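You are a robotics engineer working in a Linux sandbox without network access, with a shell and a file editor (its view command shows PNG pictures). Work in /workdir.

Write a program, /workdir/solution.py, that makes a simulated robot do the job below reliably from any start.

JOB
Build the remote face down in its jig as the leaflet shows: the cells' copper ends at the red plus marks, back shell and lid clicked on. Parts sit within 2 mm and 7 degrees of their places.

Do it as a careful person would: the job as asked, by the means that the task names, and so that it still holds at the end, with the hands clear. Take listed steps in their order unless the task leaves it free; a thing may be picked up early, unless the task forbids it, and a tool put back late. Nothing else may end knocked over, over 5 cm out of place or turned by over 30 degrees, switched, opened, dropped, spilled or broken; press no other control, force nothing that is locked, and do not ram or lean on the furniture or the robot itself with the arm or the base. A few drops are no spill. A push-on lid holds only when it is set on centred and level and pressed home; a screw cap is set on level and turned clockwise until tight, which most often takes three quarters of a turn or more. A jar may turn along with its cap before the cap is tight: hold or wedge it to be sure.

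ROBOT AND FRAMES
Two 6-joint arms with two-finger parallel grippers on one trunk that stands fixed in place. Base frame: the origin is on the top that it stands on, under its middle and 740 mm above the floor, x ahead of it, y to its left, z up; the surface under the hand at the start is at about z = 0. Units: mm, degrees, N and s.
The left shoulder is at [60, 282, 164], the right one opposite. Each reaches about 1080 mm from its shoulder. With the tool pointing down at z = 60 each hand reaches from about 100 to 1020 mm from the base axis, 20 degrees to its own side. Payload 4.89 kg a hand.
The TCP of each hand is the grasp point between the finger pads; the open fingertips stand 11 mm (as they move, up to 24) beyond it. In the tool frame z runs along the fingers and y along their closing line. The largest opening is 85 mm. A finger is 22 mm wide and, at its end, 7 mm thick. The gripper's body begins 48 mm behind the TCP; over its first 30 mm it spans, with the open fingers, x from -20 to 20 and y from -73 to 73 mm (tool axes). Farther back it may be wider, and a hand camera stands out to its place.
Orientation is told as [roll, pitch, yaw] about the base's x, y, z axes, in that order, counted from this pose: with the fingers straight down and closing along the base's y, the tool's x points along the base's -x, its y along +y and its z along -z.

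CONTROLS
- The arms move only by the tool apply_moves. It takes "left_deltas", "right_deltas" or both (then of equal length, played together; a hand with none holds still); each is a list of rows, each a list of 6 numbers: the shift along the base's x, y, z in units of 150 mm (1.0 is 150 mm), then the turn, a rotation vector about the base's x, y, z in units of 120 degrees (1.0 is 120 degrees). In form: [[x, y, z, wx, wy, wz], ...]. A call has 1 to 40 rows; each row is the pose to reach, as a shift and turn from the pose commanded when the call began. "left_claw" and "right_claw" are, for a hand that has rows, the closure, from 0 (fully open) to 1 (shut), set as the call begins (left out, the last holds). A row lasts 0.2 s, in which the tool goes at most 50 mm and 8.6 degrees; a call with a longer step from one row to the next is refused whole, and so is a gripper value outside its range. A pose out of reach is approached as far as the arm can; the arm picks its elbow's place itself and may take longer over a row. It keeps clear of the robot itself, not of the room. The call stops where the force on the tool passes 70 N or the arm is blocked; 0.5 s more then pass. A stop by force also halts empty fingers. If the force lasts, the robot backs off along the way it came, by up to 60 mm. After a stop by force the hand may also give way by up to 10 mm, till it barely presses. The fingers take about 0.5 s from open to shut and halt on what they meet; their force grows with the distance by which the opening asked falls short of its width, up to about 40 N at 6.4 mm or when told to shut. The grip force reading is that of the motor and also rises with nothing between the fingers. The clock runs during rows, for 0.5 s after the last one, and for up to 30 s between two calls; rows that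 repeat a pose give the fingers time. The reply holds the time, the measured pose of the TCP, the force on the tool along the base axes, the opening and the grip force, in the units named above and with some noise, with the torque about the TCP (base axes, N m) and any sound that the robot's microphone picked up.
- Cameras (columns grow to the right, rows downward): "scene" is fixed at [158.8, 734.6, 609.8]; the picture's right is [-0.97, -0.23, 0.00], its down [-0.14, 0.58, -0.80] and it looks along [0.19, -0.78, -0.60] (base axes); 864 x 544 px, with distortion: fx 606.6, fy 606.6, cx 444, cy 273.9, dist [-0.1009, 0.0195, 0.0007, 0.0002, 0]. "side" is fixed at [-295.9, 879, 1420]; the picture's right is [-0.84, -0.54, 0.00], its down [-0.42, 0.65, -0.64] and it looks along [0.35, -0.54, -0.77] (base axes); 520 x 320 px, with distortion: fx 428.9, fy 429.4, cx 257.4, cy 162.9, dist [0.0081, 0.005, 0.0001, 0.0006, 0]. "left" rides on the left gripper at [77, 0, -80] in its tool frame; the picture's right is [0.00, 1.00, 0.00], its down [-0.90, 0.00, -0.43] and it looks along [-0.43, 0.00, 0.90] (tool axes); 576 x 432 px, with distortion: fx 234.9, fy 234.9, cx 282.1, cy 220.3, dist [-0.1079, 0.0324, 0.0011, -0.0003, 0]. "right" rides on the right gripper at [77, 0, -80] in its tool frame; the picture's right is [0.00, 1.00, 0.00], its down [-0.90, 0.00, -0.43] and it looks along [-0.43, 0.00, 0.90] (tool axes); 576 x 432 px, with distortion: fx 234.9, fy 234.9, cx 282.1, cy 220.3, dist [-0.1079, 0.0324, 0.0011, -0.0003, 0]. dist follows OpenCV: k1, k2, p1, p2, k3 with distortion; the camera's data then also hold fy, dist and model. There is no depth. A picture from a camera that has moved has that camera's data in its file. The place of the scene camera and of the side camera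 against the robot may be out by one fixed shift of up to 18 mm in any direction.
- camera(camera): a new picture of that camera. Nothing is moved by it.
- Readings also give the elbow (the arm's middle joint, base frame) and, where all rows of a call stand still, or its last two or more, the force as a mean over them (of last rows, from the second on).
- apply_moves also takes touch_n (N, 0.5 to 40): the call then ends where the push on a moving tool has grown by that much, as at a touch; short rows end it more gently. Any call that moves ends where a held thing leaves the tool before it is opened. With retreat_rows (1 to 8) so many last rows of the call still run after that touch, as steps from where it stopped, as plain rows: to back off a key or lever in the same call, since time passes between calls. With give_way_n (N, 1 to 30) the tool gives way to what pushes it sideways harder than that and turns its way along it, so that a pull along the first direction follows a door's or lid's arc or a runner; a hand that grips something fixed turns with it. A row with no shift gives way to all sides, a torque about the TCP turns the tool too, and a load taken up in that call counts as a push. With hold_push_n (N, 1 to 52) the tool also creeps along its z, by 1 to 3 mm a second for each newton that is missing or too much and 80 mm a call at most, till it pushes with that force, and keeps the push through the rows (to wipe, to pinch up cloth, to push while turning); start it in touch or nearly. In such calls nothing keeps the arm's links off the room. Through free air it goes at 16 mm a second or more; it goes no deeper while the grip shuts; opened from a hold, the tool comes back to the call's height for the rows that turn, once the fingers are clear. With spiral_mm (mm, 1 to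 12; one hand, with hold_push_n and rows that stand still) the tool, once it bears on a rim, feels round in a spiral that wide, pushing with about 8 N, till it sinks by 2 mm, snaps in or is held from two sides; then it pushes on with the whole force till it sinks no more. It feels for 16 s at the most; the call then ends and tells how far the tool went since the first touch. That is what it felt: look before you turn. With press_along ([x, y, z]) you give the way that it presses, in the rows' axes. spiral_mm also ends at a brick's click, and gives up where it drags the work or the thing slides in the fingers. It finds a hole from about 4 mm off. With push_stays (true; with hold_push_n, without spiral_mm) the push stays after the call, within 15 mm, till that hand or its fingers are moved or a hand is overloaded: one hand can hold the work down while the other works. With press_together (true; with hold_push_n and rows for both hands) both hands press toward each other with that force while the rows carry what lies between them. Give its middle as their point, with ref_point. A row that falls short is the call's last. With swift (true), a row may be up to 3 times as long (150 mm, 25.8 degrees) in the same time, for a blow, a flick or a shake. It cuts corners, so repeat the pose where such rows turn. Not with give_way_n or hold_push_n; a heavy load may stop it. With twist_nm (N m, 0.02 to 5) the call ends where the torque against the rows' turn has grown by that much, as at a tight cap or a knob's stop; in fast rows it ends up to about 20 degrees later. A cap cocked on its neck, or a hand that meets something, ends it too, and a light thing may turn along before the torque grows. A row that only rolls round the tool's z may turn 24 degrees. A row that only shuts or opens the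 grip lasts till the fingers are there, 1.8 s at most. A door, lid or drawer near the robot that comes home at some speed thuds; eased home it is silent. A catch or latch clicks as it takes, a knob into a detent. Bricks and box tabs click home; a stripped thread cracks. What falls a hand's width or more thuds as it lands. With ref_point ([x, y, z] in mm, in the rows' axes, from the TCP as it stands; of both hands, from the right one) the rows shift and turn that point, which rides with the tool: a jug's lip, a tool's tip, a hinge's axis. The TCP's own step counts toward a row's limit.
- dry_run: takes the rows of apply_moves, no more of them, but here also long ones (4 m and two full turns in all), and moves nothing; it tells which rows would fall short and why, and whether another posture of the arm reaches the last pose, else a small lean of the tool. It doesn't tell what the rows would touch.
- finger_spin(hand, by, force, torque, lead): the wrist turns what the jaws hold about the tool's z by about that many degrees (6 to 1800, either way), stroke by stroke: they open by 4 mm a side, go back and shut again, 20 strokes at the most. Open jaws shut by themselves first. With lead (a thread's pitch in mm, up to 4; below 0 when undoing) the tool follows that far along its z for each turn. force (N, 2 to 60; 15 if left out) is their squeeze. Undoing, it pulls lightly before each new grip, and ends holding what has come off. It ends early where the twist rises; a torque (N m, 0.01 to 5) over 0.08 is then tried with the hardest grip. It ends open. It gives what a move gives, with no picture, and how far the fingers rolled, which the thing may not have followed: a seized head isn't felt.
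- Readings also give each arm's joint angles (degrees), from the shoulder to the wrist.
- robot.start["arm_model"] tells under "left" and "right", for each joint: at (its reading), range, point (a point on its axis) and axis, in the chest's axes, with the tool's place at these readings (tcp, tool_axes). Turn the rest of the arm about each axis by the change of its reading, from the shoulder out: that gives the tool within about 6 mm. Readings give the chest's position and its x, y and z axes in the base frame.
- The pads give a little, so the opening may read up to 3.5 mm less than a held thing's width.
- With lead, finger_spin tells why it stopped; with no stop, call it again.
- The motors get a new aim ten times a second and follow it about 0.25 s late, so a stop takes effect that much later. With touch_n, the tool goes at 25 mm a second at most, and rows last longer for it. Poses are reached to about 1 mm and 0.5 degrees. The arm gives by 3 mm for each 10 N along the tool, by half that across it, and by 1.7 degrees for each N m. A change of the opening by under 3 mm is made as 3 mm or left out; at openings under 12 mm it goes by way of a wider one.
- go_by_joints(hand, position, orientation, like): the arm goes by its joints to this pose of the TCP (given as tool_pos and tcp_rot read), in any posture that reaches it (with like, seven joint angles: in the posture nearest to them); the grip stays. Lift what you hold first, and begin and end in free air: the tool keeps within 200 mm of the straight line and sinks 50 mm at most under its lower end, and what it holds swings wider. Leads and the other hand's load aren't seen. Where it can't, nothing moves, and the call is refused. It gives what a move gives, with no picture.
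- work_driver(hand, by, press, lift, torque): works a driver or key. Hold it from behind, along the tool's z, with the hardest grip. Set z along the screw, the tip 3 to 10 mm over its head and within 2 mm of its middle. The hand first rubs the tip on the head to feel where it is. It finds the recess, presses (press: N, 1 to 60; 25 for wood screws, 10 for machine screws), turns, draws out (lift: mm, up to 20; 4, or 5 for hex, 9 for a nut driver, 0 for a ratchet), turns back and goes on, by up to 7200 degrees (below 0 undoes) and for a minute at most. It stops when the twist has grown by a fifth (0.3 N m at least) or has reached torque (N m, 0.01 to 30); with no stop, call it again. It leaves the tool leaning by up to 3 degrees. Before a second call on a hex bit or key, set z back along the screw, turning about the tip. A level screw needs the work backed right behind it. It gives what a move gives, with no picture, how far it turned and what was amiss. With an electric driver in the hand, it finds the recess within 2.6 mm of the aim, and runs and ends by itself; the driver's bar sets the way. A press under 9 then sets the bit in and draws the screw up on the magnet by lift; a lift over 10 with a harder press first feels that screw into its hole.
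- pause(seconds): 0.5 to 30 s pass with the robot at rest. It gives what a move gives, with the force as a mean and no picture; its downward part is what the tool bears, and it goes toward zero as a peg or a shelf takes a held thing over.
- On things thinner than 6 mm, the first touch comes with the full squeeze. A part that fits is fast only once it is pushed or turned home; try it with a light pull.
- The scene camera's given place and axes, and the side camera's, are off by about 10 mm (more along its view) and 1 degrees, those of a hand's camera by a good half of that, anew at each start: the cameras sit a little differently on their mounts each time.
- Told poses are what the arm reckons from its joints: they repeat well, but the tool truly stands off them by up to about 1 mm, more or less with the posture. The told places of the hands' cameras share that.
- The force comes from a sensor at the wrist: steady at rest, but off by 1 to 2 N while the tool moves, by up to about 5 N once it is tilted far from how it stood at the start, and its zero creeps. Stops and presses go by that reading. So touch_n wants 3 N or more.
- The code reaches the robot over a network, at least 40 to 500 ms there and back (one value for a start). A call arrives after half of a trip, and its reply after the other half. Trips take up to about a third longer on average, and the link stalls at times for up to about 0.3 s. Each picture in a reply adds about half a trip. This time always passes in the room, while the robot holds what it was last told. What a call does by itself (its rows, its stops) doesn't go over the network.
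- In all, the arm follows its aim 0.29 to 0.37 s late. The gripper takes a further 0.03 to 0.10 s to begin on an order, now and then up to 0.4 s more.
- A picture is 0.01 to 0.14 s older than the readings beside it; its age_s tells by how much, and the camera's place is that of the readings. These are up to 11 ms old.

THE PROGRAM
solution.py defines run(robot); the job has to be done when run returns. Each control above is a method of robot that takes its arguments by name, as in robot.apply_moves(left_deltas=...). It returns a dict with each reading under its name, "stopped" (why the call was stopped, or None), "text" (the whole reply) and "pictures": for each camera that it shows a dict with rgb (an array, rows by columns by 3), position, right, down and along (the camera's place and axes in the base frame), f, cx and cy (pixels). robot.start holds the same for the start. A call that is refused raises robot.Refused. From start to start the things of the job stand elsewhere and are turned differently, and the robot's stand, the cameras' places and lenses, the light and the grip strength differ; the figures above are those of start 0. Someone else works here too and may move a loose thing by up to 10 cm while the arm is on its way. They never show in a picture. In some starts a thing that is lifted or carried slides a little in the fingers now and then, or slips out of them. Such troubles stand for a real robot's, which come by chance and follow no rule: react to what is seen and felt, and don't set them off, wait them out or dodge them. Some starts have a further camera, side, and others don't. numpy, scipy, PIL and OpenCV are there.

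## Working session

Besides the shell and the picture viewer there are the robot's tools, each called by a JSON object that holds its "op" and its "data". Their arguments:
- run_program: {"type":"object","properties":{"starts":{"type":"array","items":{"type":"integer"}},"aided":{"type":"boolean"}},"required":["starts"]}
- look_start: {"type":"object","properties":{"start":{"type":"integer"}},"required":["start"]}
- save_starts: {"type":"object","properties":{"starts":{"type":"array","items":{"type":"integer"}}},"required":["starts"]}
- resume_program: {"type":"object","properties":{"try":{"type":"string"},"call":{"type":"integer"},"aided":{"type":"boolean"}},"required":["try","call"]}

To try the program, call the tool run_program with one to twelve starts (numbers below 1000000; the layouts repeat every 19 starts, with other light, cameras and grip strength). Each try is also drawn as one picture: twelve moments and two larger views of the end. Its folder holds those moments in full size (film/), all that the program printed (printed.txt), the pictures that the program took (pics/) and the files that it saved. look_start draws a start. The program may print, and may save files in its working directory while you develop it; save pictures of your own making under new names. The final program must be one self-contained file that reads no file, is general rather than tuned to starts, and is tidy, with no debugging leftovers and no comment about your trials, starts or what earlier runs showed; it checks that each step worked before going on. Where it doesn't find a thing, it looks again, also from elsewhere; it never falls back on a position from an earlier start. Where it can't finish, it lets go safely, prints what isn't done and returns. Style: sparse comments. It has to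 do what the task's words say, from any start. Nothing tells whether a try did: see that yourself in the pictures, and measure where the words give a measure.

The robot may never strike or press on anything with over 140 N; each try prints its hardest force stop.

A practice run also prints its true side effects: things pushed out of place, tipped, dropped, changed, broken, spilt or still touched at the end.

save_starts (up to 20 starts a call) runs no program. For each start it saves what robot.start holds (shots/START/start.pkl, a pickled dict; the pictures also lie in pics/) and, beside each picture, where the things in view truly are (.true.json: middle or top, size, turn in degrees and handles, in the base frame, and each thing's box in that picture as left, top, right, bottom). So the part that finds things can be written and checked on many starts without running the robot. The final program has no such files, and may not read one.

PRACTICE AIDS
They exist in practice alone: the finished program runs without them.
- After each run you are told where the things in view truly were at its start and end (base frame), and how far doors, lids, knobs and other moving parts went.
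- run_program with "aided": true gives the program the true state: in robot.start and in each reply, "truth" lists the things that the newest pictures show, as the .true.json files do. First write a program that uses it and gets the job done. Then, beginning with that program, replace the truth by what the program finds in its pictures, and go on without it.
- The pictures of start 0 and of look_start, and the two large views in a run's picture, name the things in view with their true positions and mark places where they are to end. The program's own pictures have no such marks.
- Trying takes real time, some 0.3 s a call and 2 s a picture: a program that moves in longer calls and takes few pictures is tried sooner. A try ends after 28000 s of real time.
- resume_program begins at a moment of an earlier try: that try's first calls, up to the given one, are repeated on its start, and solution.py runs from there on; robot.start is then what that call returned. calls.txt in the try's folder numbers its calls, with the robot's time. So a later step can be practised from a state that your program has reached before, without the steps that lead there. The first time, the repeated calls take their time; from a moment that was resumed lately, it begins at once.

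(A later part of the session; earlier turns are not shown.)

View /workdir/tmp/a.png

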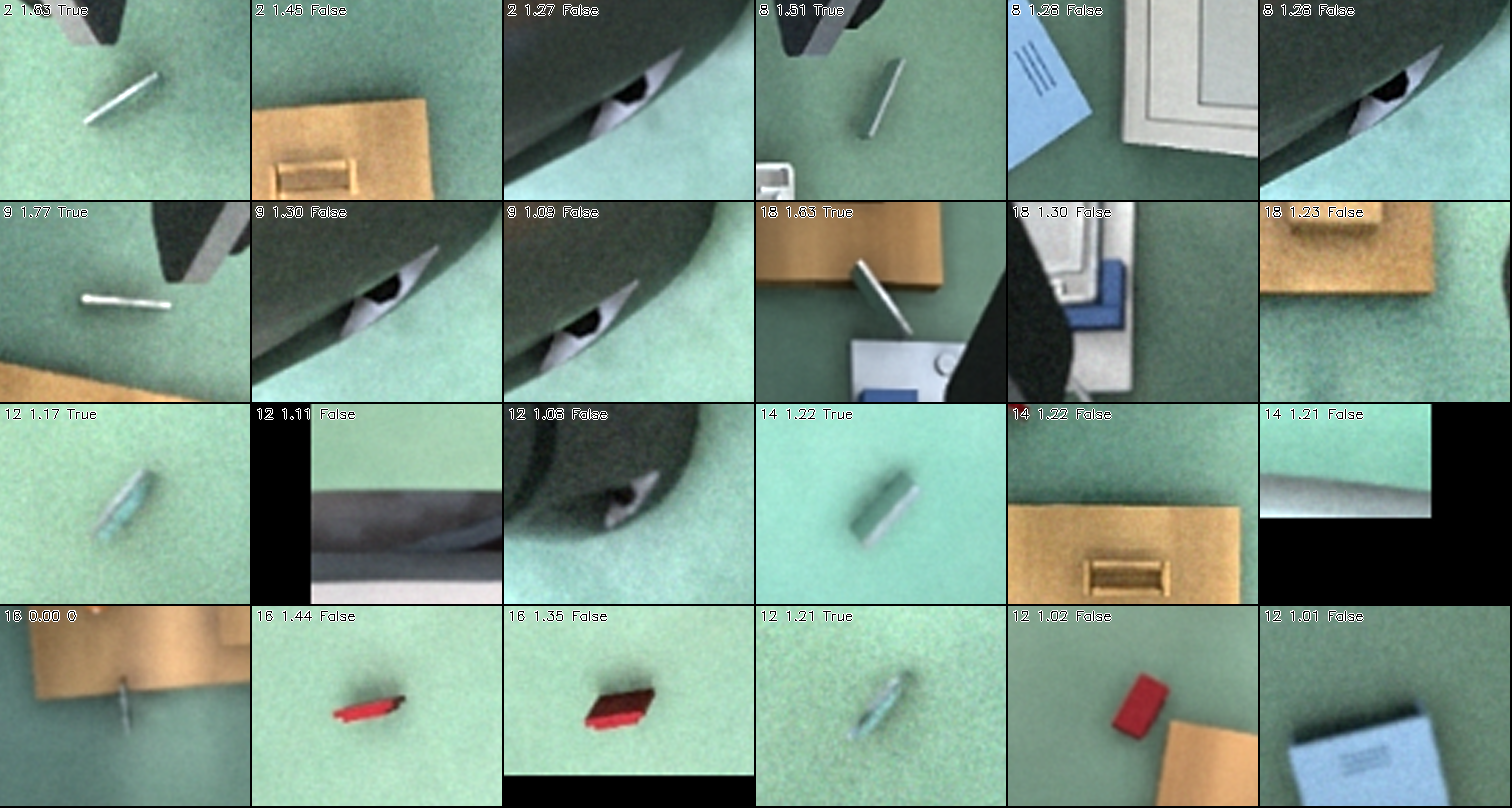

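```bash
cd /workdir; ls; ls src dev; wc -l src/*; cat build.sh; cat dev/aid.py
```

```text
__pycache__
build.sh
dev
pics
runs
shots
solution.py
src
start0
tmp
dev:
XL.pkl
aid.py
ba.py
back.pkl
dv.py
e1.py
e2.py
e3.py
e4.py
e5.py
geo0.py
jig.pkl
jig2.pkl
ld.py
lg.sh
lib0.py
m_back.py
m_jig.py
res.py
sh.py
sv.py
t1.py
t10.py
t11.py
t12.py
t13.py
t14.py
t15.py
t16.py
t17.py
t18.py
t19.py
t2.py
t20.py
t21.py
t22.py
t23.py
t24.py
t3.py
t4.py
t5.py
t6.py
t7.py
t8.py
t9.py
vw.py
x1.py
x2.py
x3.py

src:
p1_geometry.py
p2_models.py
p3_vision.py
p4_motion.py
p5_task.py
  129 src/p1_geometry.py
  206 src/p2_models.py
  370 src/p3_vision.py
  253 src/p4_motion.py
  482 src/p5_task.py
 1440 total
#!/bin/bash
# usage: build.sh [dev file]
cd /workdir; cat src/p[1-5]_*.py $1 > solution.py; python -m py_compile solution.py


# ======== DEV ========
import pickle, traceback, time, warnings
warnings.simplefilter('ignore')
np.set_printoptions(precision=2, suppress=True, linewidth=170)
LOG = open('log.txt', 'a', buffering=1)
def fmt(w):
    if isinstance(w, np.ndarray) and w.shape == (4, 4):
        e = Rotation.from_matrix(w[:3, :3]).as_euler('xyz', degrees=True)
        return f'<{w[0,3]:.1f} {w[1,3]:.1f} {w[2,3]:.1f} r{e[0]:.1f} p{e[1]:.1f} y{e[2]:.1f}>'
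    if isinstance(w, (float, np.floating)): return f'{w:.2f}'
    return str(w)
T0 = time.time(); JOB = [None]
def note(*w):
    print(f'[{NOW[0]}]', *map(fmt, w), *([f'(wall {time.time() - T0:.0f}s, robot {JOB[0].link.readings["time"]:.0f}s)'] if w[0] == '==' else []), file=LOG)
    if w[0] == '==': JOB[0].dump()
NOW = [0]; TIMES = open('times.txt', 'a', buffering=1)
_call = Link.call
def call(self, control, **a):
    t = time.time(); t0 = self.readings['time']
    try: r = _call(self, control, **a)
    finally: NOW[0] += 1
    print(NOW[0], control, 'touch_n' in a, round(self.readings['time'] - t0, 1), round(time.time() - t, 1), file=TIMES)
    if r.get('stopped') and 'as much as was asked' not in r['stopped']: note('STOP', r['stopped'][:150])
    for k in r:
        if k not in self.robot.start and k not in ('stopped', 'text', 'pictures', 'truth') and control == 'apply_moves' and not any(w in k for w in ('allow a turn', 'mean force', 'stopped in')): note('KEY', k, r[k])
    for l in r.get('text', '').splitlines():
        if l.split(':')[0] not in r and not l.startswith('stopped') and control == 'apply_moves' or 'click' in l or 'thud' in l: note('TEXT', l[:300])
    if control == 'dry_run' and 'every row' not in r['text']: note('DRY', r['text'][:200])
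    return r
Link.call = call
TRUE = {'display': 'display', 'key mat': 'key mat', 'power button': 'orange power button', 'red window': 'red window', 'circuit board': 'circuit board',
        'back shell': 'back shell', 'contact plate': 'contact plate', 'cell': 'small black cell', 'battery lid': 'battery lid'}
class Logged(Job):
    def __init__(s, robot):
        super().__init__(robot); s.shots = []; s.states = []; JOB[0] = s
    def state(s):
        return dict(call=NOW[0], placed=len(s.placed), hand=s.hand and s.hand.name, mounts={h.name: h.mount.tolist() for h in (s.left, s.right)}, jig={h.name: T.tolist() for h, T in s.jig.items()},
                    room=[float(s.room.left), float(s.room.right), float(s.room.front), s.room.leaflet.tolist()], places={STEPS.index(k): T.tolist() for k, T in s.places.items()})
    def dump(s):
        s.states.append(s.state())
        pickle.dump(s.states, open('states.pkl', 'wb'))
    def look(s, tag):
        v = s.hand.look(); tr = s.link.readings.get('truth', [])
        s.shots.append(dict(picture=v.picture, name=s.hand.name, tool=v.tool, opening=v.opening, tag=tag, truth=tr, call=NOW[0], step=len(s.placed),
                            load=s.hand.load and s.hand.load[1], places={STEPS.index(k): T for k, T in s.places.items()}))
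        if tag not in ('low', 'calib') and len(s.placed) < 10 and tr:
            m = STEPS[len(s.placed)].model; c = [t for t in tr if t['name'] == TRUE[m.name]]
            t = min(c, key=lambda t: norm(np.array(t['centre']) - v.tool[:3, 3])) if c else None
            note('  true', tag, *((t['centre'], t['yaw'], t['tilt']) if t else ()))
        return v
def run(robot):
    job = Logged(robot)
    try:
        if 'RESUME' in globals():
            R = RESUME; NOW[0] = R['call']
            for h in (job.left, job.right): h.mount = np.array(R['mounts'][h.name]); job.jig[h] = np.array(R['jig'][h.name])
            job.hand = getattr(job, R['hand']); job.placed = STEPS[:R['placed']]
            job.room.left, job.room.right, job.room.front = R['room'][:3]; job.room.leaflet = np.array(R['room'][3]); job.room.leaflet_boxes = LEAFLET.boxes
            job.places = {STEPS[k]: np.array(T) for k, T in R['places'].items()}
            globals().get('experiment', lambda j: j.build())(job)
        else: globals().get('experiment', lambda j: j.run())(job)
        note('==', 'end')
    except Exception: traceback.print_exc(file=LOG); print(traceback.format_exc()[-300:])
    pickle.dump(dict(shots=job.shots, mounts={h.name: h.mount for h in (job.left, job.right)}, jig={h.name: T for h, T in job.jig.items()}, state=job.state()), open('shots.pkl', 'wb'))
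```

```bash
cd /workdir; cat src/p1*.py src/p2*.py
```

```text
"""Builds the remote in its jig with two arms, guided by the hand cameras and by touch.

Lengths are in mm and angles in degrees. Poses are 4x4 matrices.
"""
import functools
import itertools

import cv2
import numpy as np
from scipy import ndimage
from scipy.spatial.transform import Rotation


# ---------------------------------------------------------------- geometry

def pose(x=0.0, y=0.0, z=0.0, yaw=0.0, pitch=0.0, roll=0.0):
    T = np.eye(4)
    T[:3, :3] = Rotation.from_euler('xyz', [roll, pitch, yaw], degrees=True).as_matrix()
    T[:3, 3] = x, y, z
    return T


def twist(v):
    """Poses from shifts and rotation vectors, (..., 6)."""
    v = np.asarray(v, float)
    T = np.zeros(v.shape[:-1] + (4, 4))
    T[..., :3, :3] = Rotation.from_rotvec(v[..., 3:], degrees=True).as_matrix()
    T[..., :3, 3] = v[..., :3]
    T[..., 3, 3] = 1
    return T


def untwist(T):
    return np.r_[T[:3, 3], Rotation.from_matrix(T[:3, :3]).as_rotvec(degrees=True)]


def inv(T):
    return np.linalg.inv(T)


def apply(T, points):
    return np.asarray(points, float) @ T[:3, :3].T + T[:3, 3]


def carry(poses, points):
    """The points at each of many poses."""
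    return points @ poses[:, :3, :3].transpose(0, 2, 1) + poses[:, None, :3, 3]


def shifted(T, x=0.0, y=0.0, z=0.0):
    return pose(x, y, z) @ T


def wrap(angle):
    return (angle + 180.0) % 360.0 - 180.0


def norm(v):
    return np.linalg.norm(v, axis=-1)


def first(items):
    return items[0]


def yaw_of(T):
    return np.degrees(np.arctan2(T[1, 0] - T[0, 1], T[0, 0] + T[1, 1]))


def tilt_of(T):
    return np.degrees(np.arccos(np.clip(T[2, 2], -1, 1)))


def turn_between(A, B):
    return norm(untwist(inv(A) @ B)[3:])


def levelled(T):
    return pose(*T[:3, 3], yaw_of(T))


DOWN = pose(pitch=180)
CAMERA_LEAN = 25.5
NOMINAL_MOUNT = pose(77, 0, -80, pitch=-CAMERA_LEAN) @ pose(yaw=90)
PAD_HALF, PAD_THICK = 11.0, 6.6
FULL_OPENING = 85.2


def tip_reach(opening):
    """How far the fingertips stand beyond the TCP."""
    return np.interp(opening, [0, 12.5, 17.2, 25.2, 38.5, 51.2, 60, 68.5, 77, 85.2],
                     [24.0, 24.5, 24.55, 24.25, 23.15, 21.15, 19.25, 17.05, 14.3, 11.1])


def mirrored(boxes, xs=(1,), ys=(1, -1)):
    return [sorted((b[0] * i, b[1] * i)) + sorted((b[2] * j, b[3] * j)) + list(b[4:])
            for b in boxes for i in xs for j in ys]


def gripper_boxes(opening):
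    """The gripper in its tool frame, as boxes (x0, x1, y0, y1, z0, z1)."""
    y, tip = opening / 2, tip_reach(opening)
    return np.array(mirrored([[-PAD_HALF, PAD_HALF, y, y + PAD_THICK, tip - 38, tip],
                              [-8, 8, y, y + 13.5, tip - 38, tip - 4.5],
                              [-19.5, 19.5, y + 1, y + 17, tip - 50, tip - 33],
                              [-15, 15, y + 1, y + 35, tip - 58, tip - 36],
                              [-20, 20, min(y, 12), 74, -70, tip - 52],
                              [-38, 38, 0, 45, -150, -52]]))


def blocked(points, eye, boxes, shrink=0.2):
    """Which points the boxes hide from the eye."""
    if not len(boxes):
        return np.zeros(len(points), bool)
    ray = (eye - points)[:, None] + 1e-9
    a = (boxes[:, 0::2] + shrink - points[:, None]) / ray
    b = (boxes[:, 1::2] - shrink - points[:, None]) / ray
    near, far = np.minimum(a, b).max(2), np.maximum(a, b).min(2)
    return ((far > np.maximum(near, 0)) & (near < 1)).any(1)


def distance_to(points, boxes):
    """Signed distance from each point to the nearest box."""
    d = np.maximum(boxes[:, 0::2] - points[:, None], points[:, None] - boxes[:, 1::2])
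    return (norm(np.maximum(d, 0)) + np.minimum(d.max(2), 0)).min(1)


class Stuck(Exception):
    """A step could not be done this time."""


# ---------------------------------------------------------------- models of the parts
# A part's x axis points to the remote's infrared end, its z axis up as it lies in the jig.

def line(a, b, gap=0.0, radius=0.0):
    """Edge samples: point, direction, facing normal, and the radius of a round outline."""
    a, b = np.array(a, float), np.array(b, float)
    length = norm(b - a)
    n = int(np.clip((length - 2 * gap) / 1.3, 1, 36))
    t = gap + (np.arange(n) + 0.5) / n * (length - 2 * gap)
    return [np.r_[a + s * (b - a) / length, (b - a) / length, 0, 0, 0, radius] for s in t]


def rectangle(x, y, z, half_x, half_y, gap=0.6):
    corners = [(x + i * half_x, y + j * half_y, z) for i, j in ((1, 1), (-1, 1), (-1, -1), (1, -1))]
    return [e for k in range(4) for e in line(corners[k - 1], corners[k], gap)]


def uprights(xs, half_y, z0, z1):
    return [e for x in xs for y in (-half_y, half_y) for e in line((x, y, z0), (x, y, z1), 0.8)]


def compass(n):
    angles = np.arange(n) * 2 * np.pi / n
    return np.c_[np.cos(angles), np.sin(angles)]


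def circle(x, y, z, radius, n=8):
    return [np.r_[x + radius * c, y + radius * s, z, -s, c, 0, 0, 0, 0, 0] for c, s in compass(n)]


def hoop(x, radius):
    return [np.r_[x, radius * c, radius * s, 0, -s, c, 0, c, s, 0] for c, s in compass(24)]


def both_sides(edges, xs=(1,)):
    return [e * np.r_[[i, j, 1] * 3, 1] for e in edges for i in xs for j in (1, -1)]


def plus_mark(x, y, z):
    arm = both_sides(line((1.2, 0.6, 0), (2.9, 0.6, 0)) + line((0.6, 1.2, 0), (0.6, 2.9, 0)), (1, -1))
    return [e + np.r_[x, y, z, np.zeros(7)] for e in arm * 3]


def patch(x0, x1, y0, y1, z, nx=3, ny=3):
    return [(x, y, z) for x in np.linspace(x0, x1, nx) for y in np.linspace(y0, y1, ny)]


def ring(half_x, half_y, z):
    return patch(-half_x, half_x, -half_y, half_y, z, 6, 2) + patch(-half_x, half_x, -half_y, half_y, z, 2, 6)


def outline(colour, half_x, half_y, height, margin):
    """Probes that expect the colour just inside a box's outline and not just outside it."""
    return [(colour, 1, ring(half_x - margin, half_y - margin, height)),
            (colour, -1, ring(half_x + margin, half_y + margin, height), ring(half_x + margin, half_y + margin, 0))]


def flat_outline(colour, half_y, height):
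    """The same for a thin part that lies on its face."""
    inside, outside = ([(0, y, x + height / 2) for x, y, _ in ring(height / 2 + m, half_y + m, 0)] for m in (-2, 3.5))
    return [(colour, 1, inside), (colour, -0.5, outside), ('ground', -0.5, inside), ('ground', 0.5, outside)]


class Model:
    """Edges for exact fits, boxes for hiding and collisions, colour probes for searches.

    A probe is (colour, weight, points[, points]); of paired points the poorer match counts.
    The rests are poses, on the table or raised, from which searches start. Thin parts may also lie flat.
    """

    def __init__(self, name, edges, boxes, probes=(), rests=(pose(),), symmetric=False, flat_probes=()):
        self.name, self.rests = name, rests
        self.edges = np.array(edges, float).reshape(-1, 10)
        self.boxes = np.array(boxes, float).reshape(-1, 6)
        self.probes, self.flat_probes = ([(p[0], p[1], np.array(p[2:], float)) for p in group] for group in (probes, flat_probes))
        self.low, self.high = self.boxes[:, 0::2].min(0), self.boxes[:, 1::2].max(0)
        self.middle = (self.low + self.high) / 2
        self.bounds = np.c_[self.low - 3, self.high + 3].reshape(1, 6)
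        self.corners = np.array(list(itertools.product(*zip(self.low, self.high))))
        self.symmetries = [pose(), pose(yaw=180)][:1 + symmetric]

    def lies_flat(self, T):
        return bool(self.flat_probes) and abs(T[2, 0]) > 0.7

    def probes_for(self, T):
        return self.flat_probes if self.lies_flat(T) else self.probes

    def half_turned(self, T, axis):
        return T @ pose(*self.middle, **{axis: 180}) @ pose(*-self.middle)


KEYS = [((i - 1.5) * 12.5, (j - 1) * 12.5) for i in range(4) for j in range(3)]

JIG = Model(
    'front shell',
    both_sides(line((61, 32.75, 13), (84, 32.75, 13), 0.6) + line((84, 13.7, 13), (84, 32.75, 13), 0.6)
               + line((61, 25.6, 13), (61, 32.75, 13), 0.6) + line((77, 13.7, 13), (84, 13.7, 13), 0.6)
               + line((84, 13.7, 4.6), (84, 32.75, 4.6), 0.6) + line((61, 25.6, 4.6), (61, 32.75, 4.6), 0.6)
               + uprights((61, 84), 32.75, 4.6, 13), (1, -1))
    + rectangle(0, 0, 4.6, 104.5, 34.2, 2)
    + [e for x, y in KEYS for e in rectangle(x - 31.2, y, 11, 3.5, 5, 2)]
    + rectangle(9, 0, 11, 4.8, 11.3, 2) + rectangle(45, 0, 11, 15.4, 14.4, 2),
    [[-104.5, 104.5, -34.2, 34.2, 0, 4.6], [-76.4, 76.4, -25.2, 25.2, 9, 11]]
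    + mirrored([[61, 84, 25.3, 32.75, 4.6, 13], [76.8, 84, 13.7, 32.75, 4.6, 13]], (1, -1))
    + mirrored([[-76.4, 76.4, 23.2, 25.2, 9, 16], [74.5, 76.4, 8.3, 25.2, 9, 16], [-76.4, -74.5, -1, 25.2, 9, 16],
                [24.7, 65.3, 17.3, 19.3, 9, 14], [24.7, 26.7, -1, 19.3, 9, 14], [63.3, 65.3, -1, 19.3, 9, 14],
                [69.3, 71.3, 5, 13.4, 9, 16], [18, 23, 10.5, 15.5, 9, 16.1], [-65.5, -60.5, 9.5, 14.5, 9, 16.1]]),
    [('navy', 2, [(i * x, j * y, 13) for i in (1, -1) for j in (1, -1)
                  for x, y in ((64, 29), (70, 29), (76, 29), (81, 29), (80.5, 22), (80.5, 16.5))]),
     ('navy', -1, [(i * x, j * y, 13) for i in (1, -1) for j in (1, -1) for x, y in ((54, 29), (92, 22), (70, 19), (81, 5))]),
     ('neutral', 1, patch(-100, 100, -8, 8, 8, 9, 2))])

DISPLAY = Model(
    'display', rectangle(0, 0, 4.3, 18, 17) + rectangle(0, 0, 0, 18, 17) + rectangle(-15.25, 0, 4.8, 1.75, 14),
    [[-18, 18, -17, 17, 0, 4.3]],
    [('pink', 1, patch(-15.2, -15.2, -12.5, 12.5, 4.6, 1, 8)), ('neutral', 1, patch(-10, 15.5, -14.5, 14.5, 4.3, 4, 4)),
     ('neutral', -0.5, ring(20.5, 19.5, 4.3), ring(20.5, 19.5, 0))], [pose(z=17), pose()])

MAT = Model(
    'key mat',
    rectangle(0, 0, 3.3, 25, 19, 3) + rectangle(0, 0, 0, 25, 19, 3) + [e for x, y in KEYS for e in circle(x, y, 3.5, 1.75)],
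    [[-25, 25, -19, 19, 0, 3.3], [-22, 22, -17, 17, -3, 0]],
    outline('neutral', 25, 19, 3.3, 2.5)
    + [('spot', 1, [(x, y, 3.4) for x, y in KEYS]), ('spot', -1, patch(-12.5, 12.5, -6.25, 6.25, 3.3, 3, 2))],
    [pose(z=20), pose(z=3)], symmetric=True)

BUTTON = Model(
    'power button', rectangle(0, 0, 4, 6.5, 14, 2) + rectangle(0, 0, 0, 6.5, 14, 2) + circle(0, 0, 4.2, 1.75, 12),
    [[-6.4, 6.4, -13.8, 13.8, 0, 4], [-4.5, 4.5, -11, 11, -4, 0]],
    outline('orange', 6.4, 13.8, 4, 2) + [('spot', 0.3, [(0, 0, 4.1)])], [pose(z=21), pose(z=4)], symmetric=True)

WINDOW_PROFILE = [(-2.3, 0), (-2.3, 11), (0.1, 11), (0.1, 8), (1.9, 8), (2.3, 3), (2.3, 0)]
WINDOW = Model(
    'red window',
    both_sides([e for z in (0, 11.5) for a, b in zip(WINDOW_PROFILE, WINDOW_PROFILE[1:]) for e in line((*a, z), (*b, z), 0.2)])
    + uprights((-2.3, 0.1), 11, 0, 11.5) + uprights((1.9,), 8, 0, 11.5),
    [[-2.3, 0.1, -11, 11, 0, 11.5], [-1, 1.9, -8, 8, 0, 11.5], [-1, 2.3, -3, 3, 0, 11.5]],
    [('red', 1, patch(-1.2, 1.2, -7, 7, 11.5, 2, 4) + patch(-1.1, -1.1, -10, 10, 11.5, 1, 2) + patch(0, 0, -7, 7, 5, 1, 4)),
     ('red', -0.7, ring(4.8, 13.5, 11.5), ring(4.8, 13.5, 0)),
     ('ground', -0.5, patch(-1.2, 1.2, -7, 7, 11.5, 2, 4)), ('ground', 0.4, patch(-5, 5, -14, 14, 11.5, 2, 2))],
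    [pose(), pose(z=8), pose(z=2.3, pitch=90), pose(z=2.3, pitch=-90)], flat_probes=flat_outline('red', 11, 11.5))

BOARD = Model(
    'circuit board',
    rectangle(0, 0, 1.6, 67, 20, 2) + rectangle(0, 0, 0, 67, 20, 2) + both_sides(rectangle(-15, 9.5, 1.8, 3.25, 3.25) * 2)
    + circle(21.5, -13, 1.6, 1.8) + circle(-62, 12, 1.6, 1.8) + circle(3, 0, 9.6, 6, 24) + rectangle(38.5, 0, 3, 5.8, 5.8),
    [[-67, 67, -20, 20, 0, 1.6], [-2, 8, -5, 5, 1, 9.6], [32.7, 44.3, -5.8, 5.8, 1, 3]],
    outline('green', 67, 20, 1.6, 3)
    + [('green', -0.5, patch(-15, -15, -9.5, 9.5, 1.8, 1, 2) + patch(36, 41, -3, 3, 3, 2, 2) + [(3, 0, 9.6)]),
       ('green', 0.5, patch(15, 15, -12, 12, 1.6, 1, 2) + patch(-41, -36, -3, 3, 1.6, 2, 2))], [pose(z=17), pose(z=2)])

BACK = Model(
    'back shell',
    both_sides(line((-15.8, 25.2, 17.5), (76.4, 25.2, 17.5), 1) + line((-76.4, 25.2, 8.3), (-16, 25.2, 8.3), 1)
               + line((-76.4, 25.2, 0), (76.4, 25.2, 0), 1) + line((76.4, 0, 17.5), (76.4, 25.2, 17.5), 0.6)
               + line((-15.8, 0, 17.5), (-15.8, 25.2, 17.5), 0.6) + line((-76.4, 0, 8.3), (-76.4, 25.2, 8.3), 0.6)
               + line((-76.4, 0, 0), (-76.4, 25.2, 0), 0.6) + line((76.4, 8.3, 0), (76.4, 25.2, 0), 0.6))
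    + uprights((76.4,), 25.2, 0, 17.5) + uprights((-76.4,), 25.2, 0, 8.3)
    + plus_mark(-36, 9.5, 5.1) + plus_mark(-52, -9.5, 5.1),
    [[-15.8, 76.4, -25.2, 25.2, 0, 17.5], [-76.4, 0, -25.2, 25.2, 0, 5], [-76.4, -74.4, -25.2, 25.2, 0, 8.3],
     [-21.5, -15, -23, 23, 0, 14.7], [-72, -64.3, -17, 17, 0, 10.7], [-70, 70, -23, 23, -4, 0]]
    + mirrored([[-76.4, 0, 23.2, 25.2, 0, 8.3]]
               + [[x - 2.2, x + 2.2, y - 1, y + 1, 0, 10] for x in (-58, -30) for y in (2.9, 16.1)]),
    [('neutral', 1, patch(-12, 73, -22, 22, 17.5, 7, 3) + patch(-73, -26, -21, 21, 7, 4, 2)),
     ('neutral', -1, ring(80.4, 29.2, 17.5), ring(80.4, 29.2, 0)),
     ('spot', 0.4, [(-36, 9.5, 5), (-52, -9.5, 5)]), ('spot', -0.4, patch(0, 66, -15, 15, 17.5, 6, 2))],
    [pose(z=12), pose(z=4)])

PLATE = Model(
    'contact plate', rectangle(0, 0, 10.5, 1.0, 14.7) + rectangle(0, 0, 0, 1.5, 15),
    [[-1.5, 1.5, -15, 15, 0, 10.5]],
    [('spot', 1, patch(0, 0, -13, 13, 10.5, 1, 10)), ('ground', -0.2, patch(0, 0, -13, 13, 10.5, 1, 10)),
     ('brown', -0.8, patch(0, 0, -13, 13, 10.5, 1, 10)),
     ('ground', 0.6, patch(-5.5, 5.5, -12, 12, 10.5, 2, 4) + patch(0, 0, -19, 19, 10.5, 1, 2)),
     ('spot', -0.5, patch(0, 0, -19, 19, 10.5, 1, 2) + patch(0, 0, -23, 23, 10.5, 1, 2)),
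     ('spot', -1, ring(7, 20, 10.5), ring(7, 20, 0))],
    [pose(), pose(z=8), pose(z=1.5, pitch=90)], symmetric=True, flat_probes=flat_outline('neutral', 15, 10.5))

CELL = Model(
    'cell', line((-22, 0, 0), (21, 0, 0), 1, 5.1) + line((-22, 0, 0), (21, 0, 0), 1, -5.1)
    + [e for x in (-21.5, 12.0, 21.0) for e in hoop(x, 5.1)],
    [[-22.1, 22.1, -3.6, 3.6, -3.6, 3.6], [-22.1, 22.1, -5.1, 5.1, -0.1, 0.1], [-22.1, 22.1, -0.1, 0.1, -5.1, 5.1]],
    [('copper', 1, patch(15, 19, -2.5, 2.5, 1, 3, 3)), ('neutral', 0.6, patch(-18, 8, -3, 3, 1, 7, 2)),
     ('dark', 0.6, patch(-18, 8, -3.5, 3.5, 0, 7, 2)), ('dark', -0.6, patch(-18, 8, -9, 9, 0, 7, 2)),
     ('copper', -0.4, patch(15, 19, -9, 9, 0, 2, 2) + [(27, 0, 0)])], [pose(z=19), pose(z=5.1)])

LID = Model(
    'battery lid',
    rectangle(0, 0, 9.2, 30, 25.1, 1) + both_sides(line((-30, 25.1, 0), (30, 25.1, 0), 1) + line((-30, 0, 0), (-30, 25.1, 0), 1))
    + uprights((-30, 30), 25.1, 0, 9.2) + [e for x in (17.4, 20, 22.6) for e in line((x, -9, 9.2), (x, 9, 9.2), 1)],
    [[-30, 30, -25.1, 25.1, 0, 9.2], [-25, 25, -23, 23, -3.8, 0]],
    outline('blue', 30, 25.1, 9.2, 2.5), [pose(z=3.8)])

SHEET = [(x, -96 + 0.51 * z, z) for x in np.linspace(-203, 203, 11) for z in (8, 20)]
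BEFORE_SHEET = patch(-203, 203, -104, -104, 0, 11, 1) + patch(-218, 218, -100, -92, 0, 2, 3)
LEAFLET = Model(
    'leaflet', [], [[-210, 210, -97 + 0.51 * z, 97, z, z + 15] for z in range(0, 265, 15)],
    [('paper', 1, SHEET), ('table', -1, SHEET), ('table', 1, BEFORE_SHEET), ('paper', -1, BEFORE_SHEET)])


def finger_model(opening):
    y, tip = opening / 2, tip_reach(opening)
    edges = line((-PAD_HALF, y, tip - 34), (-PAD_HALF, y, tip - 4)) + line((-7, y, tip), (7, y, tip)) * 2
    return Model('fingers', both_sides(edges), gripper_boxes(opening)[:2])
```

```bash
cd /workdir; cat src/p3*.py
```

```text
# ---------------------------------------------------------------- vision

# Colours are logarithms of red / green, blue / green and green. The ranges are counted from the table's colour.
TABLE_HUE = np.array([-0.23, -0.14])
COLOURS = {
    'table': ((-0.13, -0.07, -1.2), (0.07, 0.12, 0.6)),
    'neutral': ((0.13, 0.09, -3.0), (0.3, 0.25, 2.0)),
    'paper': ((0.21, 0.04, 0.15), (0.3, 0.12, 1.0)),
    'dark': ((0.05, -0.05, -9.0), (0.4, 0.35, -0.8)),
    'navy': ((-0.5, 0.38, -1.5), (0.1, 1.2, 0.2)),
    'blue': ((-0.12, 0.26, -0.7), (0.1, 0.5, 1.0)),
    'wood': ((0.42, -0.38, -1.3), (0.58, -0.13, 0.6)),
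    'brown': ((0.42, -1.5, -3.0), (1.2, -0.17, 0.6)),
    'green': ((-3.0, -1.5, -1.5), (-0.03, -0.09, 1.0)),
    'orange': ((0.68, -3.0, -1.0), (1.5, -0.38, 1.0)),
    'copper': ((0.64, -1.5, -1.5), (1.1, -0.22, 0.5)),
    'pink': ((0.48, 0.27, -1.2), (1.3, 0.8, 0.6)),
    'red': ((0.42, 0.06, -3.0), (3.0, 0.6, 0.6)),
}
COLOUR_FADE = np.array([0.08, 0.08, 0.35])
GRID = 4


class View:
    """A picture of a hand camera with the hand's pose."""

    def __init__(self, picture, hand):
        self.hand, self.tool, self.opening = hand, hand.tool, hand.opening
        self.picture = picture
        self.rgb = picture['rgb'].astype(np.float32)
        self.gripper = gripper_boxes(self.opening)
        self.grid = np.mgrid[GRID // 2:self.rgb.shape[0]:GRID, GRID // 2:self.rgb.shape[1]:GRID][::-1].transpose(1, 2, 0)
        self.maps = {}

    @property
    def camera(self):
        return self.tool @ self.hand.mount

    def project(self, points, camera=None):
        C = self.camera if camera is None else camera
        p = (points - C[:3, 3]) @ C[:3, :3]
        depth = np.maximum(p[..., 2], 1e-3)
        x, y = np.clip(p[..., 0] / depth, -2, 2), np.clip(p[..., 1] / depth, -2, 2)
        k1, k2, p1, p2, k3 = self.picture['dist']
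        r = x * x + y * y
        s = 1 + r * (k1 + r * (k2 + r * k3))
        return np.stack([self.picture['f'] * (x * s + 2 * p1 * x * y + p2 * (r + 2 * x * x)) + self.picture['cx'],
                         self.picture['fy'] * (y * s + p1 * (r + 2 * y * y) + 2 * p2 * x * y) + self.picture['cy']], -1)

    def on_plane(self, pixels, z):
        p = self.picture
        K = np.array([[p['f'], 0, p['cx']], [0, p['fy'], p['cy']], [0, 0, 1]])
        flat = cv2.undistortPoints(np.array(pixels, float).reshape(-1, 1, 2), K, np.array(p['dist']))[:, 0]
        rays = np.c_[flat, np.ones(len(flat))] @ self.camera[:3, :3].T
        eye = self.camera[:3, 3]
        return eye + rays * ((eye[2] - z) / np.maximum(-rays[:, 2], 0.05))[:, None]

    def hidden(self, points, T, boxes):
        to_local = inv(T)
        return blocked(apply(to_local, points), apply(to_local, self.camera[:3, 3]), boxes)

    def colours(self):
        red, green, blue = np.log(cv2.GaussianBlur(self.rgb, (0, 0), 0.7) + 3).transpose(2, 0, 1)
        colours = np.dstack([red - green, blue - green, green])
        table = colours[(abs(colours[..., :2] - TABLE_HUE) < 0.1).all(2)]
        return colours - (np.median(table, 0) if len(table) > 5000 else np.r_[TABLE_HUE, np.median(green)]).astype(np.float32)

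    def mask(self, chosen):
        return cv2.resize(chosen.reshape(self.grid.shape[:2]).astype(np.float32), self.rgb.shape[1::-1])

    def past_fingers(self):
        hidden = self.hidden(self.on_plane(self.grid, 10), self.tool, self.gripper[:-2] + [-1, 1] * 3)
        return self.mask(~hidden & (self.grid[..., 1].ravel() < 0.9 * len(self.rgb)))

    def free(self):
        """Where the picture shows the bench, and neither the fingers nor the leaflet or a wall."""
        room, ground = self.hand.room, self.on_plane(self.grid, 10)
        return self.past_fingers * self.mask(room.holds(ground) & ~self.hidden(ground, room.leaflet, room.leaflet_boxes + [-8, 8, -5, 0, 0, 0]))

    def likeness(self, colour, blur=0.0):
        """From 0 to 1, how well each pixel has the colour; a 'spot' is anything small that stands out."""
        if (colour, blur) not in self.maps:
            if blur:
                like = cv2.GaussianBlur(self.likeness(colour), (0, 0), blur)
            elif colour == 'ground':
                like = np.maximum(self.likeness('table'), self.likeness('wood'))
            elif colour == 'spot':
                fine = self.colours * np.float32([2.5, 2.5, 1])
                around = (cv2.medianBlur(np.clip(fine * 32 + 128.5, 0, 255).astype(np.uint8), 17) - np.float32(128)) / 32
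                like = np.clip((norm(fine - around) - 0.12) / 0.25, 0, 1)
            else:
                low, high = COLOURS[colour]
                like = np.clip(1 - np.maximum(low - self.colours, self.colours - high) / COLOUR_FADE, 0, 1).prod(2)
            self.maps[colour, blur] = like.astype(np.float32)
        return self.maps[colour, blur]

    def sample(self, image, points):
        pixel = self.project(points).astype(np.float32)
        return cv2.remap(image, pixel[..., 0], pixel[..., 1], cv2.INTER_LINEAR)

    def shows(self, model, T):
        return self.sample(self.free, apply(T, model.corners)[None]).min() > 0.5

    def match(self, model, poses, blur=0.7, masked=True):
        """How well the colours fit the model at each of the poses, 1 at best."""
        total, probes = 0, model.probes_for(poses[0])
        for colour, weight, points in probes:
            world = [carry(poses, p) for p in points]
            like = np.minimum.reduce([self.sample(self.likeness(colour, blur), w) for w in world])
            seen = self.sample(self.free if masked else self.past_fingers, world[0])
            total = total + weight * (like * seen).sum(1) / np.maximum(seen.sum(1), 0.7 * seen.shape[1])
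        return total / sum(max(0, probe[1]) for probe in probes)

    def visible_edges(self, model, T, screens=()):
        """The model's edge samples that are in sight: point, pixel and direction in the picture."""
        point, along, facing, radius = np.split(model.edges, [3, 6, 9], axis=1)
        ray = apply(inv(T), self.camera[:3, 3]) - point
        side = np.cross(along, ray)
        point = point + radius * side / norm(side)[:, None]
        world = apply(T, point)
        pixel = self.project(world)
        tangent = self.project(apply(T, point + 0.1 * along)) - pixel
        seen = (pixel > 10).all(1) & (pixel < np.array(self.rgb.shape[1::-1]) - 10).all(1) & (norm(tangent) > 0.03)
        seen &= (facing * ray).sum(1) >= 0.25 * norm(facing) * norm(ray)
        seen &= ~self.hidden(world, T, model.boxes)
        if model.name != 'fingers':
            seen &= ~self.hidden(world, self.tool, self.gripper + [-0.7, 0.7, 0, 0, 0, 0.5])
        for other, at in screens:
            seen &= ~self.hidden(world, at, other.boxes + [-0.5, 0.5] * 3)
        return point[seen], pixel[seen], tangent[seen] / norm(tangent[seen])[:, None]

    def gradients(self):
        smooth = cv2.GaussianBlur(self.rgb, (0, 0), 0.9)
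        scale = 8 * (cv2.blur(smooth.mean(2), (7, 7)) + 0.3 * self.rgb.mean())[..., None]
        x, y = (cv2.Sobel(smooth, cv2.CV_32F, *order) / scale for order in ((1, 0), (0, 1)))
        return np.dstack([(y * y).sum(2), -2 * (x * y).sum(2), (x * x).sum(2)])

    def edge_match(self, edges, poses):
        """For each pose, the share of the given edge samples that fall on an edge running their way."""
        point, (tx, ty) = edges[0], edges[2].T
        if len(point) < 5:
            return np.zeros(len(poses))
        energy = self.sample(self.gradients, carry(poses, point))
        across = (energy * np.c_[tx * tx, tx * ty, ty * ty]).sum(2)
        slope = np.sqrt(np.maximum(2 * across - energy[..., 0] - energy[..., 2], 0))
        return (slope / (slope + 0.1)).mean(1)

    def find_edges(self, model, T, reach, screens=()):
        """For the model's visible edge samples: point, nearest edge pixel, edge normal and weight."""
        point, pixel, tangent = self.visible_edges(model, T, screens)
        if not len(point):
            return point, pixel, tangent, np.zeros(0)
        normal = tangent[:, ::-1] * [1, -1]
        offsets = np.arange(-reach - 1, reach + 1.01, 0.25)
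        profile = 0
        for k in (-1, 0, 1):
            at = (pixel[:, None] + normal[:, None] * offsets[:, None] + k * tangent[:, None]).astype(np.float32)
            profile = profile + cv2.remap(self.rgb, at[..., 0], at[..., 1], cv2.INTER_CUBIC) / 3
        slope = 4 * norm(ndimage.gaussian_filter1d(profile, 2.0, axis=1, order=1, mode='nearest'))
        slope /= profile.mean((1, 2))[:, None] + 0.3 * self.rgb.mean()
        inner = offsets[1:-1]
        peak = (slope[:, 1:-1] >= slope[:, :-2]) & (slope[:, 1:-1] > slope[:, 2:]) & (abs(inner) <= reach)
        merit = peak * slope[:, 1:-1] * np.exp(-0.5 * (inner / (0.6 * reach)) ** 2)
        best = merit.argmax(1) + 1
        a, b, c = (slope[np.arange(len(best)), best + k] for k in (-1, 0, 1))
        shift = offsets[best] + 0.125 * np.clip((a - c) / np.minimum(a - 2 * b + c, -1e-9), -1, 1)
        return point, pixel + normal * shift[:, None], normal, (merit.max(1) > 0) * np.clip((b - 0.03) / 0.15, 0, 1)

    def edge_errors(self, found, T, camera=None):
        point, pixel, normal, _ = found
        return ((self.project(apply(T, point), camera) - pixel) * normal).sum(1)


def solve(errors, weights, x, spread, scale, rounds=3):
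    """Robust Gauss-Newton steps with a prior around zero; returns the solution and its covariance."""
    prior = 0.5 / np.asarray(spread, float) ** 2
    for _ in range(rounds):
        e = errors(x)
        J = np.array([(errors(x + 1e-3 * d) - e) * 1e3 for d in np.eye(len(x))]).T
        w = weights / (1 + (e / scale) ** 2)
        H = J.T @ (J * w[:, None]) + np.diag(prior)
        x = x - np.linalg.solve(H, J.T @ (w * e) + prior * x)
    return x, inv(H)


def varied(model, T, axes):
    """A function that shifts T along the axes and turns it about the model's middle."""
    frame = axes.copy()
    frame[:3, 3] = apply(T, model.middle)
    local = inv(frame) @ T
    return lambda x: frame @ twist(x) @ local


def fit_edges(model, guess, views, spread, screens=(), axes=pose(), reaches=(3, 2, 1.5, 1.5)):
    """Refines a pose; also returns the share of the visible edges that lie where the model has them."""
    at, x = varied(model, guess, axes), np.zeros(6)
    for reach in reaches:
        found = [view.find_edges(model, at(x), reach, screens) for view in views]
        weights = np.concatenate([f[3] for f in found])
        if weights.sum() < 5:
            return guess, 0.0

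        def errors(x):
            T = at(x)
            return np.concatenate([view.edge_errors(f, T) for view, f in zip(views, found)])
        x, _ = solve(errors, weights, x, spread, max(0.35, reach / 4), 2)
    return at(x), float(np.mean(weights * np.exp(-0.5 * (errors(x) / 0.5) ** 2)))


def climb(model, guess, score, spread, axes=pose(), rounds=5):
    """Random search for a better pose."""
    at, x, random = varied(model, guess, axes), np.zeros(6), np.random.default_rng(0)
    for k in range(rounds):
        tries = x + random.normal(size=(300, 6)) * spread * 0.6 ** k
        tries[0] = x
        x = tries[score(at(tries)).argmax()]
    return at(x)


def refine(model, guess, views, spread, screens=()):
    """Brings a rough pose onto the part by colours and edges; returns a score, 2 at best, and the pose."""
    edges = [view.visible_edges(model, guess, screens) for view in views]
    T = climb(model, guess, lambda poses: sum(view.match(model, poses) + view.edge_match(e, poses)
                                              for view, e in zip(views, edges)), np.array(spread) * (np.array(spread) > 0.6))
    T, quality = fit_edges(model, T, views, spread, screens)
    return quality + np.mean([view.match(model, T[None])[0] for view in views]), T


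def thinned(points, spacing):
    return points[np.sort(np.unique(np.round(points[:, :2] / spacing) @ [1, 1e5], return_index=True)[1])]


def search(model, view, where=None, count=3):
    """Rough poses at which the colours anywhere in the picture suit the model best."""
    turns = twist(np.outer(np.arange(0, 360 / len(model.symmetries), 7.5), np.eye(6)[5]))
    starts, scores = [], []
    for rest in model.rests:
        colour, _, points = model.probes_for(rest)[0]
        anchor = points[0][norm(points[0] - model.middle).argmin()]
        like = view.likeness(colour, 0.7) * view.free
        pixels = np.argwhere(like > 0.45)
        if not len(pixels):
            continue
        pixels = pixels[np.argsort(-view.likeness(colour, 1.5)[tuple(pixels.T)])]
        seeds, spacing = thinned(view.on_plane(pixels[:, ::-1], apply(rest, anchor)[2]), 2.0), 2.0
        seeds = seeds[where(seeds)] if where else seeds
        while len(seeds) * len(turns) > 30000:
            spacing *= 1.2
            seeds = thinned(seeds, spacing)
        if len(seeds):
            poses = np.repeat((turns @ rest)[None], len(seeds), 0)
            poses[..., :3, 3] += seeds[:, None] - carry(turns @ rest, anchor[None])[:, 0]
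            starts.append(poses.reshape(-1, 4, 4))
            scores.append(view.match(model, starts[-1], 1.5))
    if not starts:
        return []
    starts, scores, found = np.concatenate(starts), np.concatenate(scores), []
    while len(found) < count and scores.max() > 0.2:
        best = scores.argmax()
        found.append(climb(model, starts[best], lambda poses: view.match(model, poses), np.array([4, 4, 0, 0, 0, 4]), rounds=4))
        pixels = view.project(carry(starts, model.middle[None])[:, 0])
        scores[norm(pixels - pixels[best]) < 0.6 * norm(view.project(apply(found[-1], model.corners)) - pixels[best]).max()] = 0
    return found


def recognise(model, views, doubts, guesses=()):
    """The likeliest pose of a part in any of the views, as (score, pose, view).

    Each doubt is (model, pose, penalty): something else is there, or the part was looked for there in vain.
    """
    fits = []
    for view in views:
        def penalty(points):
            return sum(cost * view.hidden(points, T, other.bounds) for other, T, cost in doubts) + np.zeros(len(points))
        for T in [*guesses, *search(model, view, lambda p: penalty(p) == 0), *search(model, view, lambda p: penalty(p) > 0, 1)]:
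            score, T = refine(model, T, [view], [2, 2, 3, 2, 2, 3])
            fits.append((score - penalty(apply(T, model.middle)[None])[0], T, view))
    return max(fits, key=first, default=(0, None, None))


def at_rest(model, T, rest, eye):
    """The pose that looks like T from the eye, but lies as the rest does."""
    middle, level = apply(T, model.middle), apply(rest, model.middle)
    U = pose(yaw=np.degrees(np.arctan2(-T[0, 1], T[1, 1]))) @ rest
    return shifted(U, *(eye + (middle - eye) * (eye[2] - level[2]) / (eye[2] - middle[2]) - apply(U, model.middle)))


def settle_on(model, guess, views, screens=()):
    """The best of the ways in which the part may lie at about this place, as (score, pose)."""
    eye, flat = views[0].camera[:3, 3], model.lies_flat(guess)
    guesses = [guess] if flat or len(model.symmetries) > 1 else [guess, model.half_turned(guess, 'yaw')]
    fits = [refine(model, at_rest(model, T, rest, eye), views, [2, 2, 0.4, 0.4, 0.4, 3], screens)
            for T in guesses for rest in model.rests if model.lies_flat(rest) == flat]
    for T in guesses + [max(fits, key=first)[1]]:
        score, T = refine(model, T, views, [3, 3, 3, 4, 4, 4], screens)
        fits.append((score - (0.06 if len(views) > 1 and not flat else 0.15), T))
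    score, T = max(fits, key=first)
    if flat and T[:3, 2] @ guess[:3, 2] < 0:
        T = model.half_turned(T, 'roll')
    return score, T


def track(model, held, view):
    """How a held part sits in the fingers now, given how it sat before."""
    guess, firm = view.tool @ held, [1, 0.5, 0.5, 0.7, 2, 1.5]
    edges = view.visible_edges(model, guess)

    def unlikely(poses):
        return 0.006 * norm(carry(poses, model.corners) - apply(guess, model.corners)).mean(1) ** 1.5
    slid = climb(model, guess, lambda poses: view.edge_match(edges, poses) + 0.3 * view.match(model, poses) - unlikely(poses),
                 np.array([4, 0, 3, 0, 7, 0]), view.tool)
    T, quality = fit_edges(model, guess, [view], firm, axes=view.tool)
    slid, better = fit_edges(model, slid, [view], [1, 0.5, 1, 0.7, 2, 1.5], axes=view.tool)
    return (inv(view.tool) @ slid, better) if better - unlikely(slid[None])[0] > quality + 0.1 else (inv(view.tool) @ T, quality)


def cramped(model, T, view):
    """Whether something stands close to the foot of a part that lies flat."""
    points = apply(T, [(0, y, -z) for y in np.linspace(-20, 20, 9) for z in (5, 9, 13, 17)])[None]
    ground, seen = view.sample(view.likeness('table' if T[2, 3] < 7 else 'wood'), points), view.sample(view.free, points)
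    return ((1 - ground) * seen).mean() > 0.1


def table_points(view):
    bare = cv2.erode(view.likeness('table', 2), np.ones((3, 3)))
    points = view.on_plane(view.grid[bare[view.grid[..., 1], view.grid[..., 0]] > 0.6], 0)
    return points[points[:, 0] > 100]


def find_leaflet(views):
    def score(poses):
        return sum(view.match(LEAFLET, poses, 1.5, masked=False) for view in views)
    poses = twist([(x, y, 0, 0, 0, yaw) for x in range(480, 720, 8) for y in range(-300, 301, 40) for yaw in range(-130, -49, 4)])
    T = poses[score(poses).argmax()]
    for _ in range(3):
        T = climb(LEAFLET, T, score, np.array([80, 4, 0, 0, 0, 1.5]), T)
    return T


def find_jig(view):
    fits = [refine(JIG, U, [view], [5, 5, 5, 2, 2, 2]) for T in search(JIG, view) for U in (T, JIG.half_turned(T, 'yaw'))]
    return max(fits, key=first, default=(0, None))


def fit_mount(hand, views, jig_poses):
    """Finds how the camera truly sits on the hand, from views of the jig and of the fingers."""
    jig = pose(*np.mean([T[:2, 3] for T in jig_poses], 0), 0, yaw_of(jig_poses[0]))
    spread = [20, 20, 0.4, 0.1, 0.1, 5, 10, 10, 10, 2, 2, 2]
    x = np.zeros(12)
    jig_edges = [view.find_edges(JIG, T, 1.5) for view, T in zip(views, jig_poses)]
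    finger_edges = []
    for scale, reach in ((30, 0), (3, 0), (0.7, 3), (0.5, 2), (0.35, 1.5), (0.35, 1.5)):
        if reach:
            jig_edges = [view.find_edges(JIG, jig @ twist(x[:6]), reach) for view in views]
            finger_edges = [view.find_edges(finger_model(view.opening), view.tool, reach) for view in views]

        def errors(x):
            T, mount = jig @ twist(x[:6]), NOMINAL_MOUNT @ twist(x[6:])
            return np.concatenate([v.edge_errors(f, T, v.tool @ mount) for v, f in zip(views, jig_edges)]
                                  + [v.edge_errors(f, v.tool, v.tool @ mount) for v, f in zip(views, finger_edges)])
        weights = np.concatenate([f[3] for f in jig_edges + finger_edges])
        x, _ = solve(errors, weights, x, spread, scale)
        hand.mount = NOMINAL_MOUNT @ twist(x[6:])
    return jig @ twist(x[:6]), float(np.mean(weights * np.exp(-0.5 * (errors(x) / 0.5) ** 2)))
```

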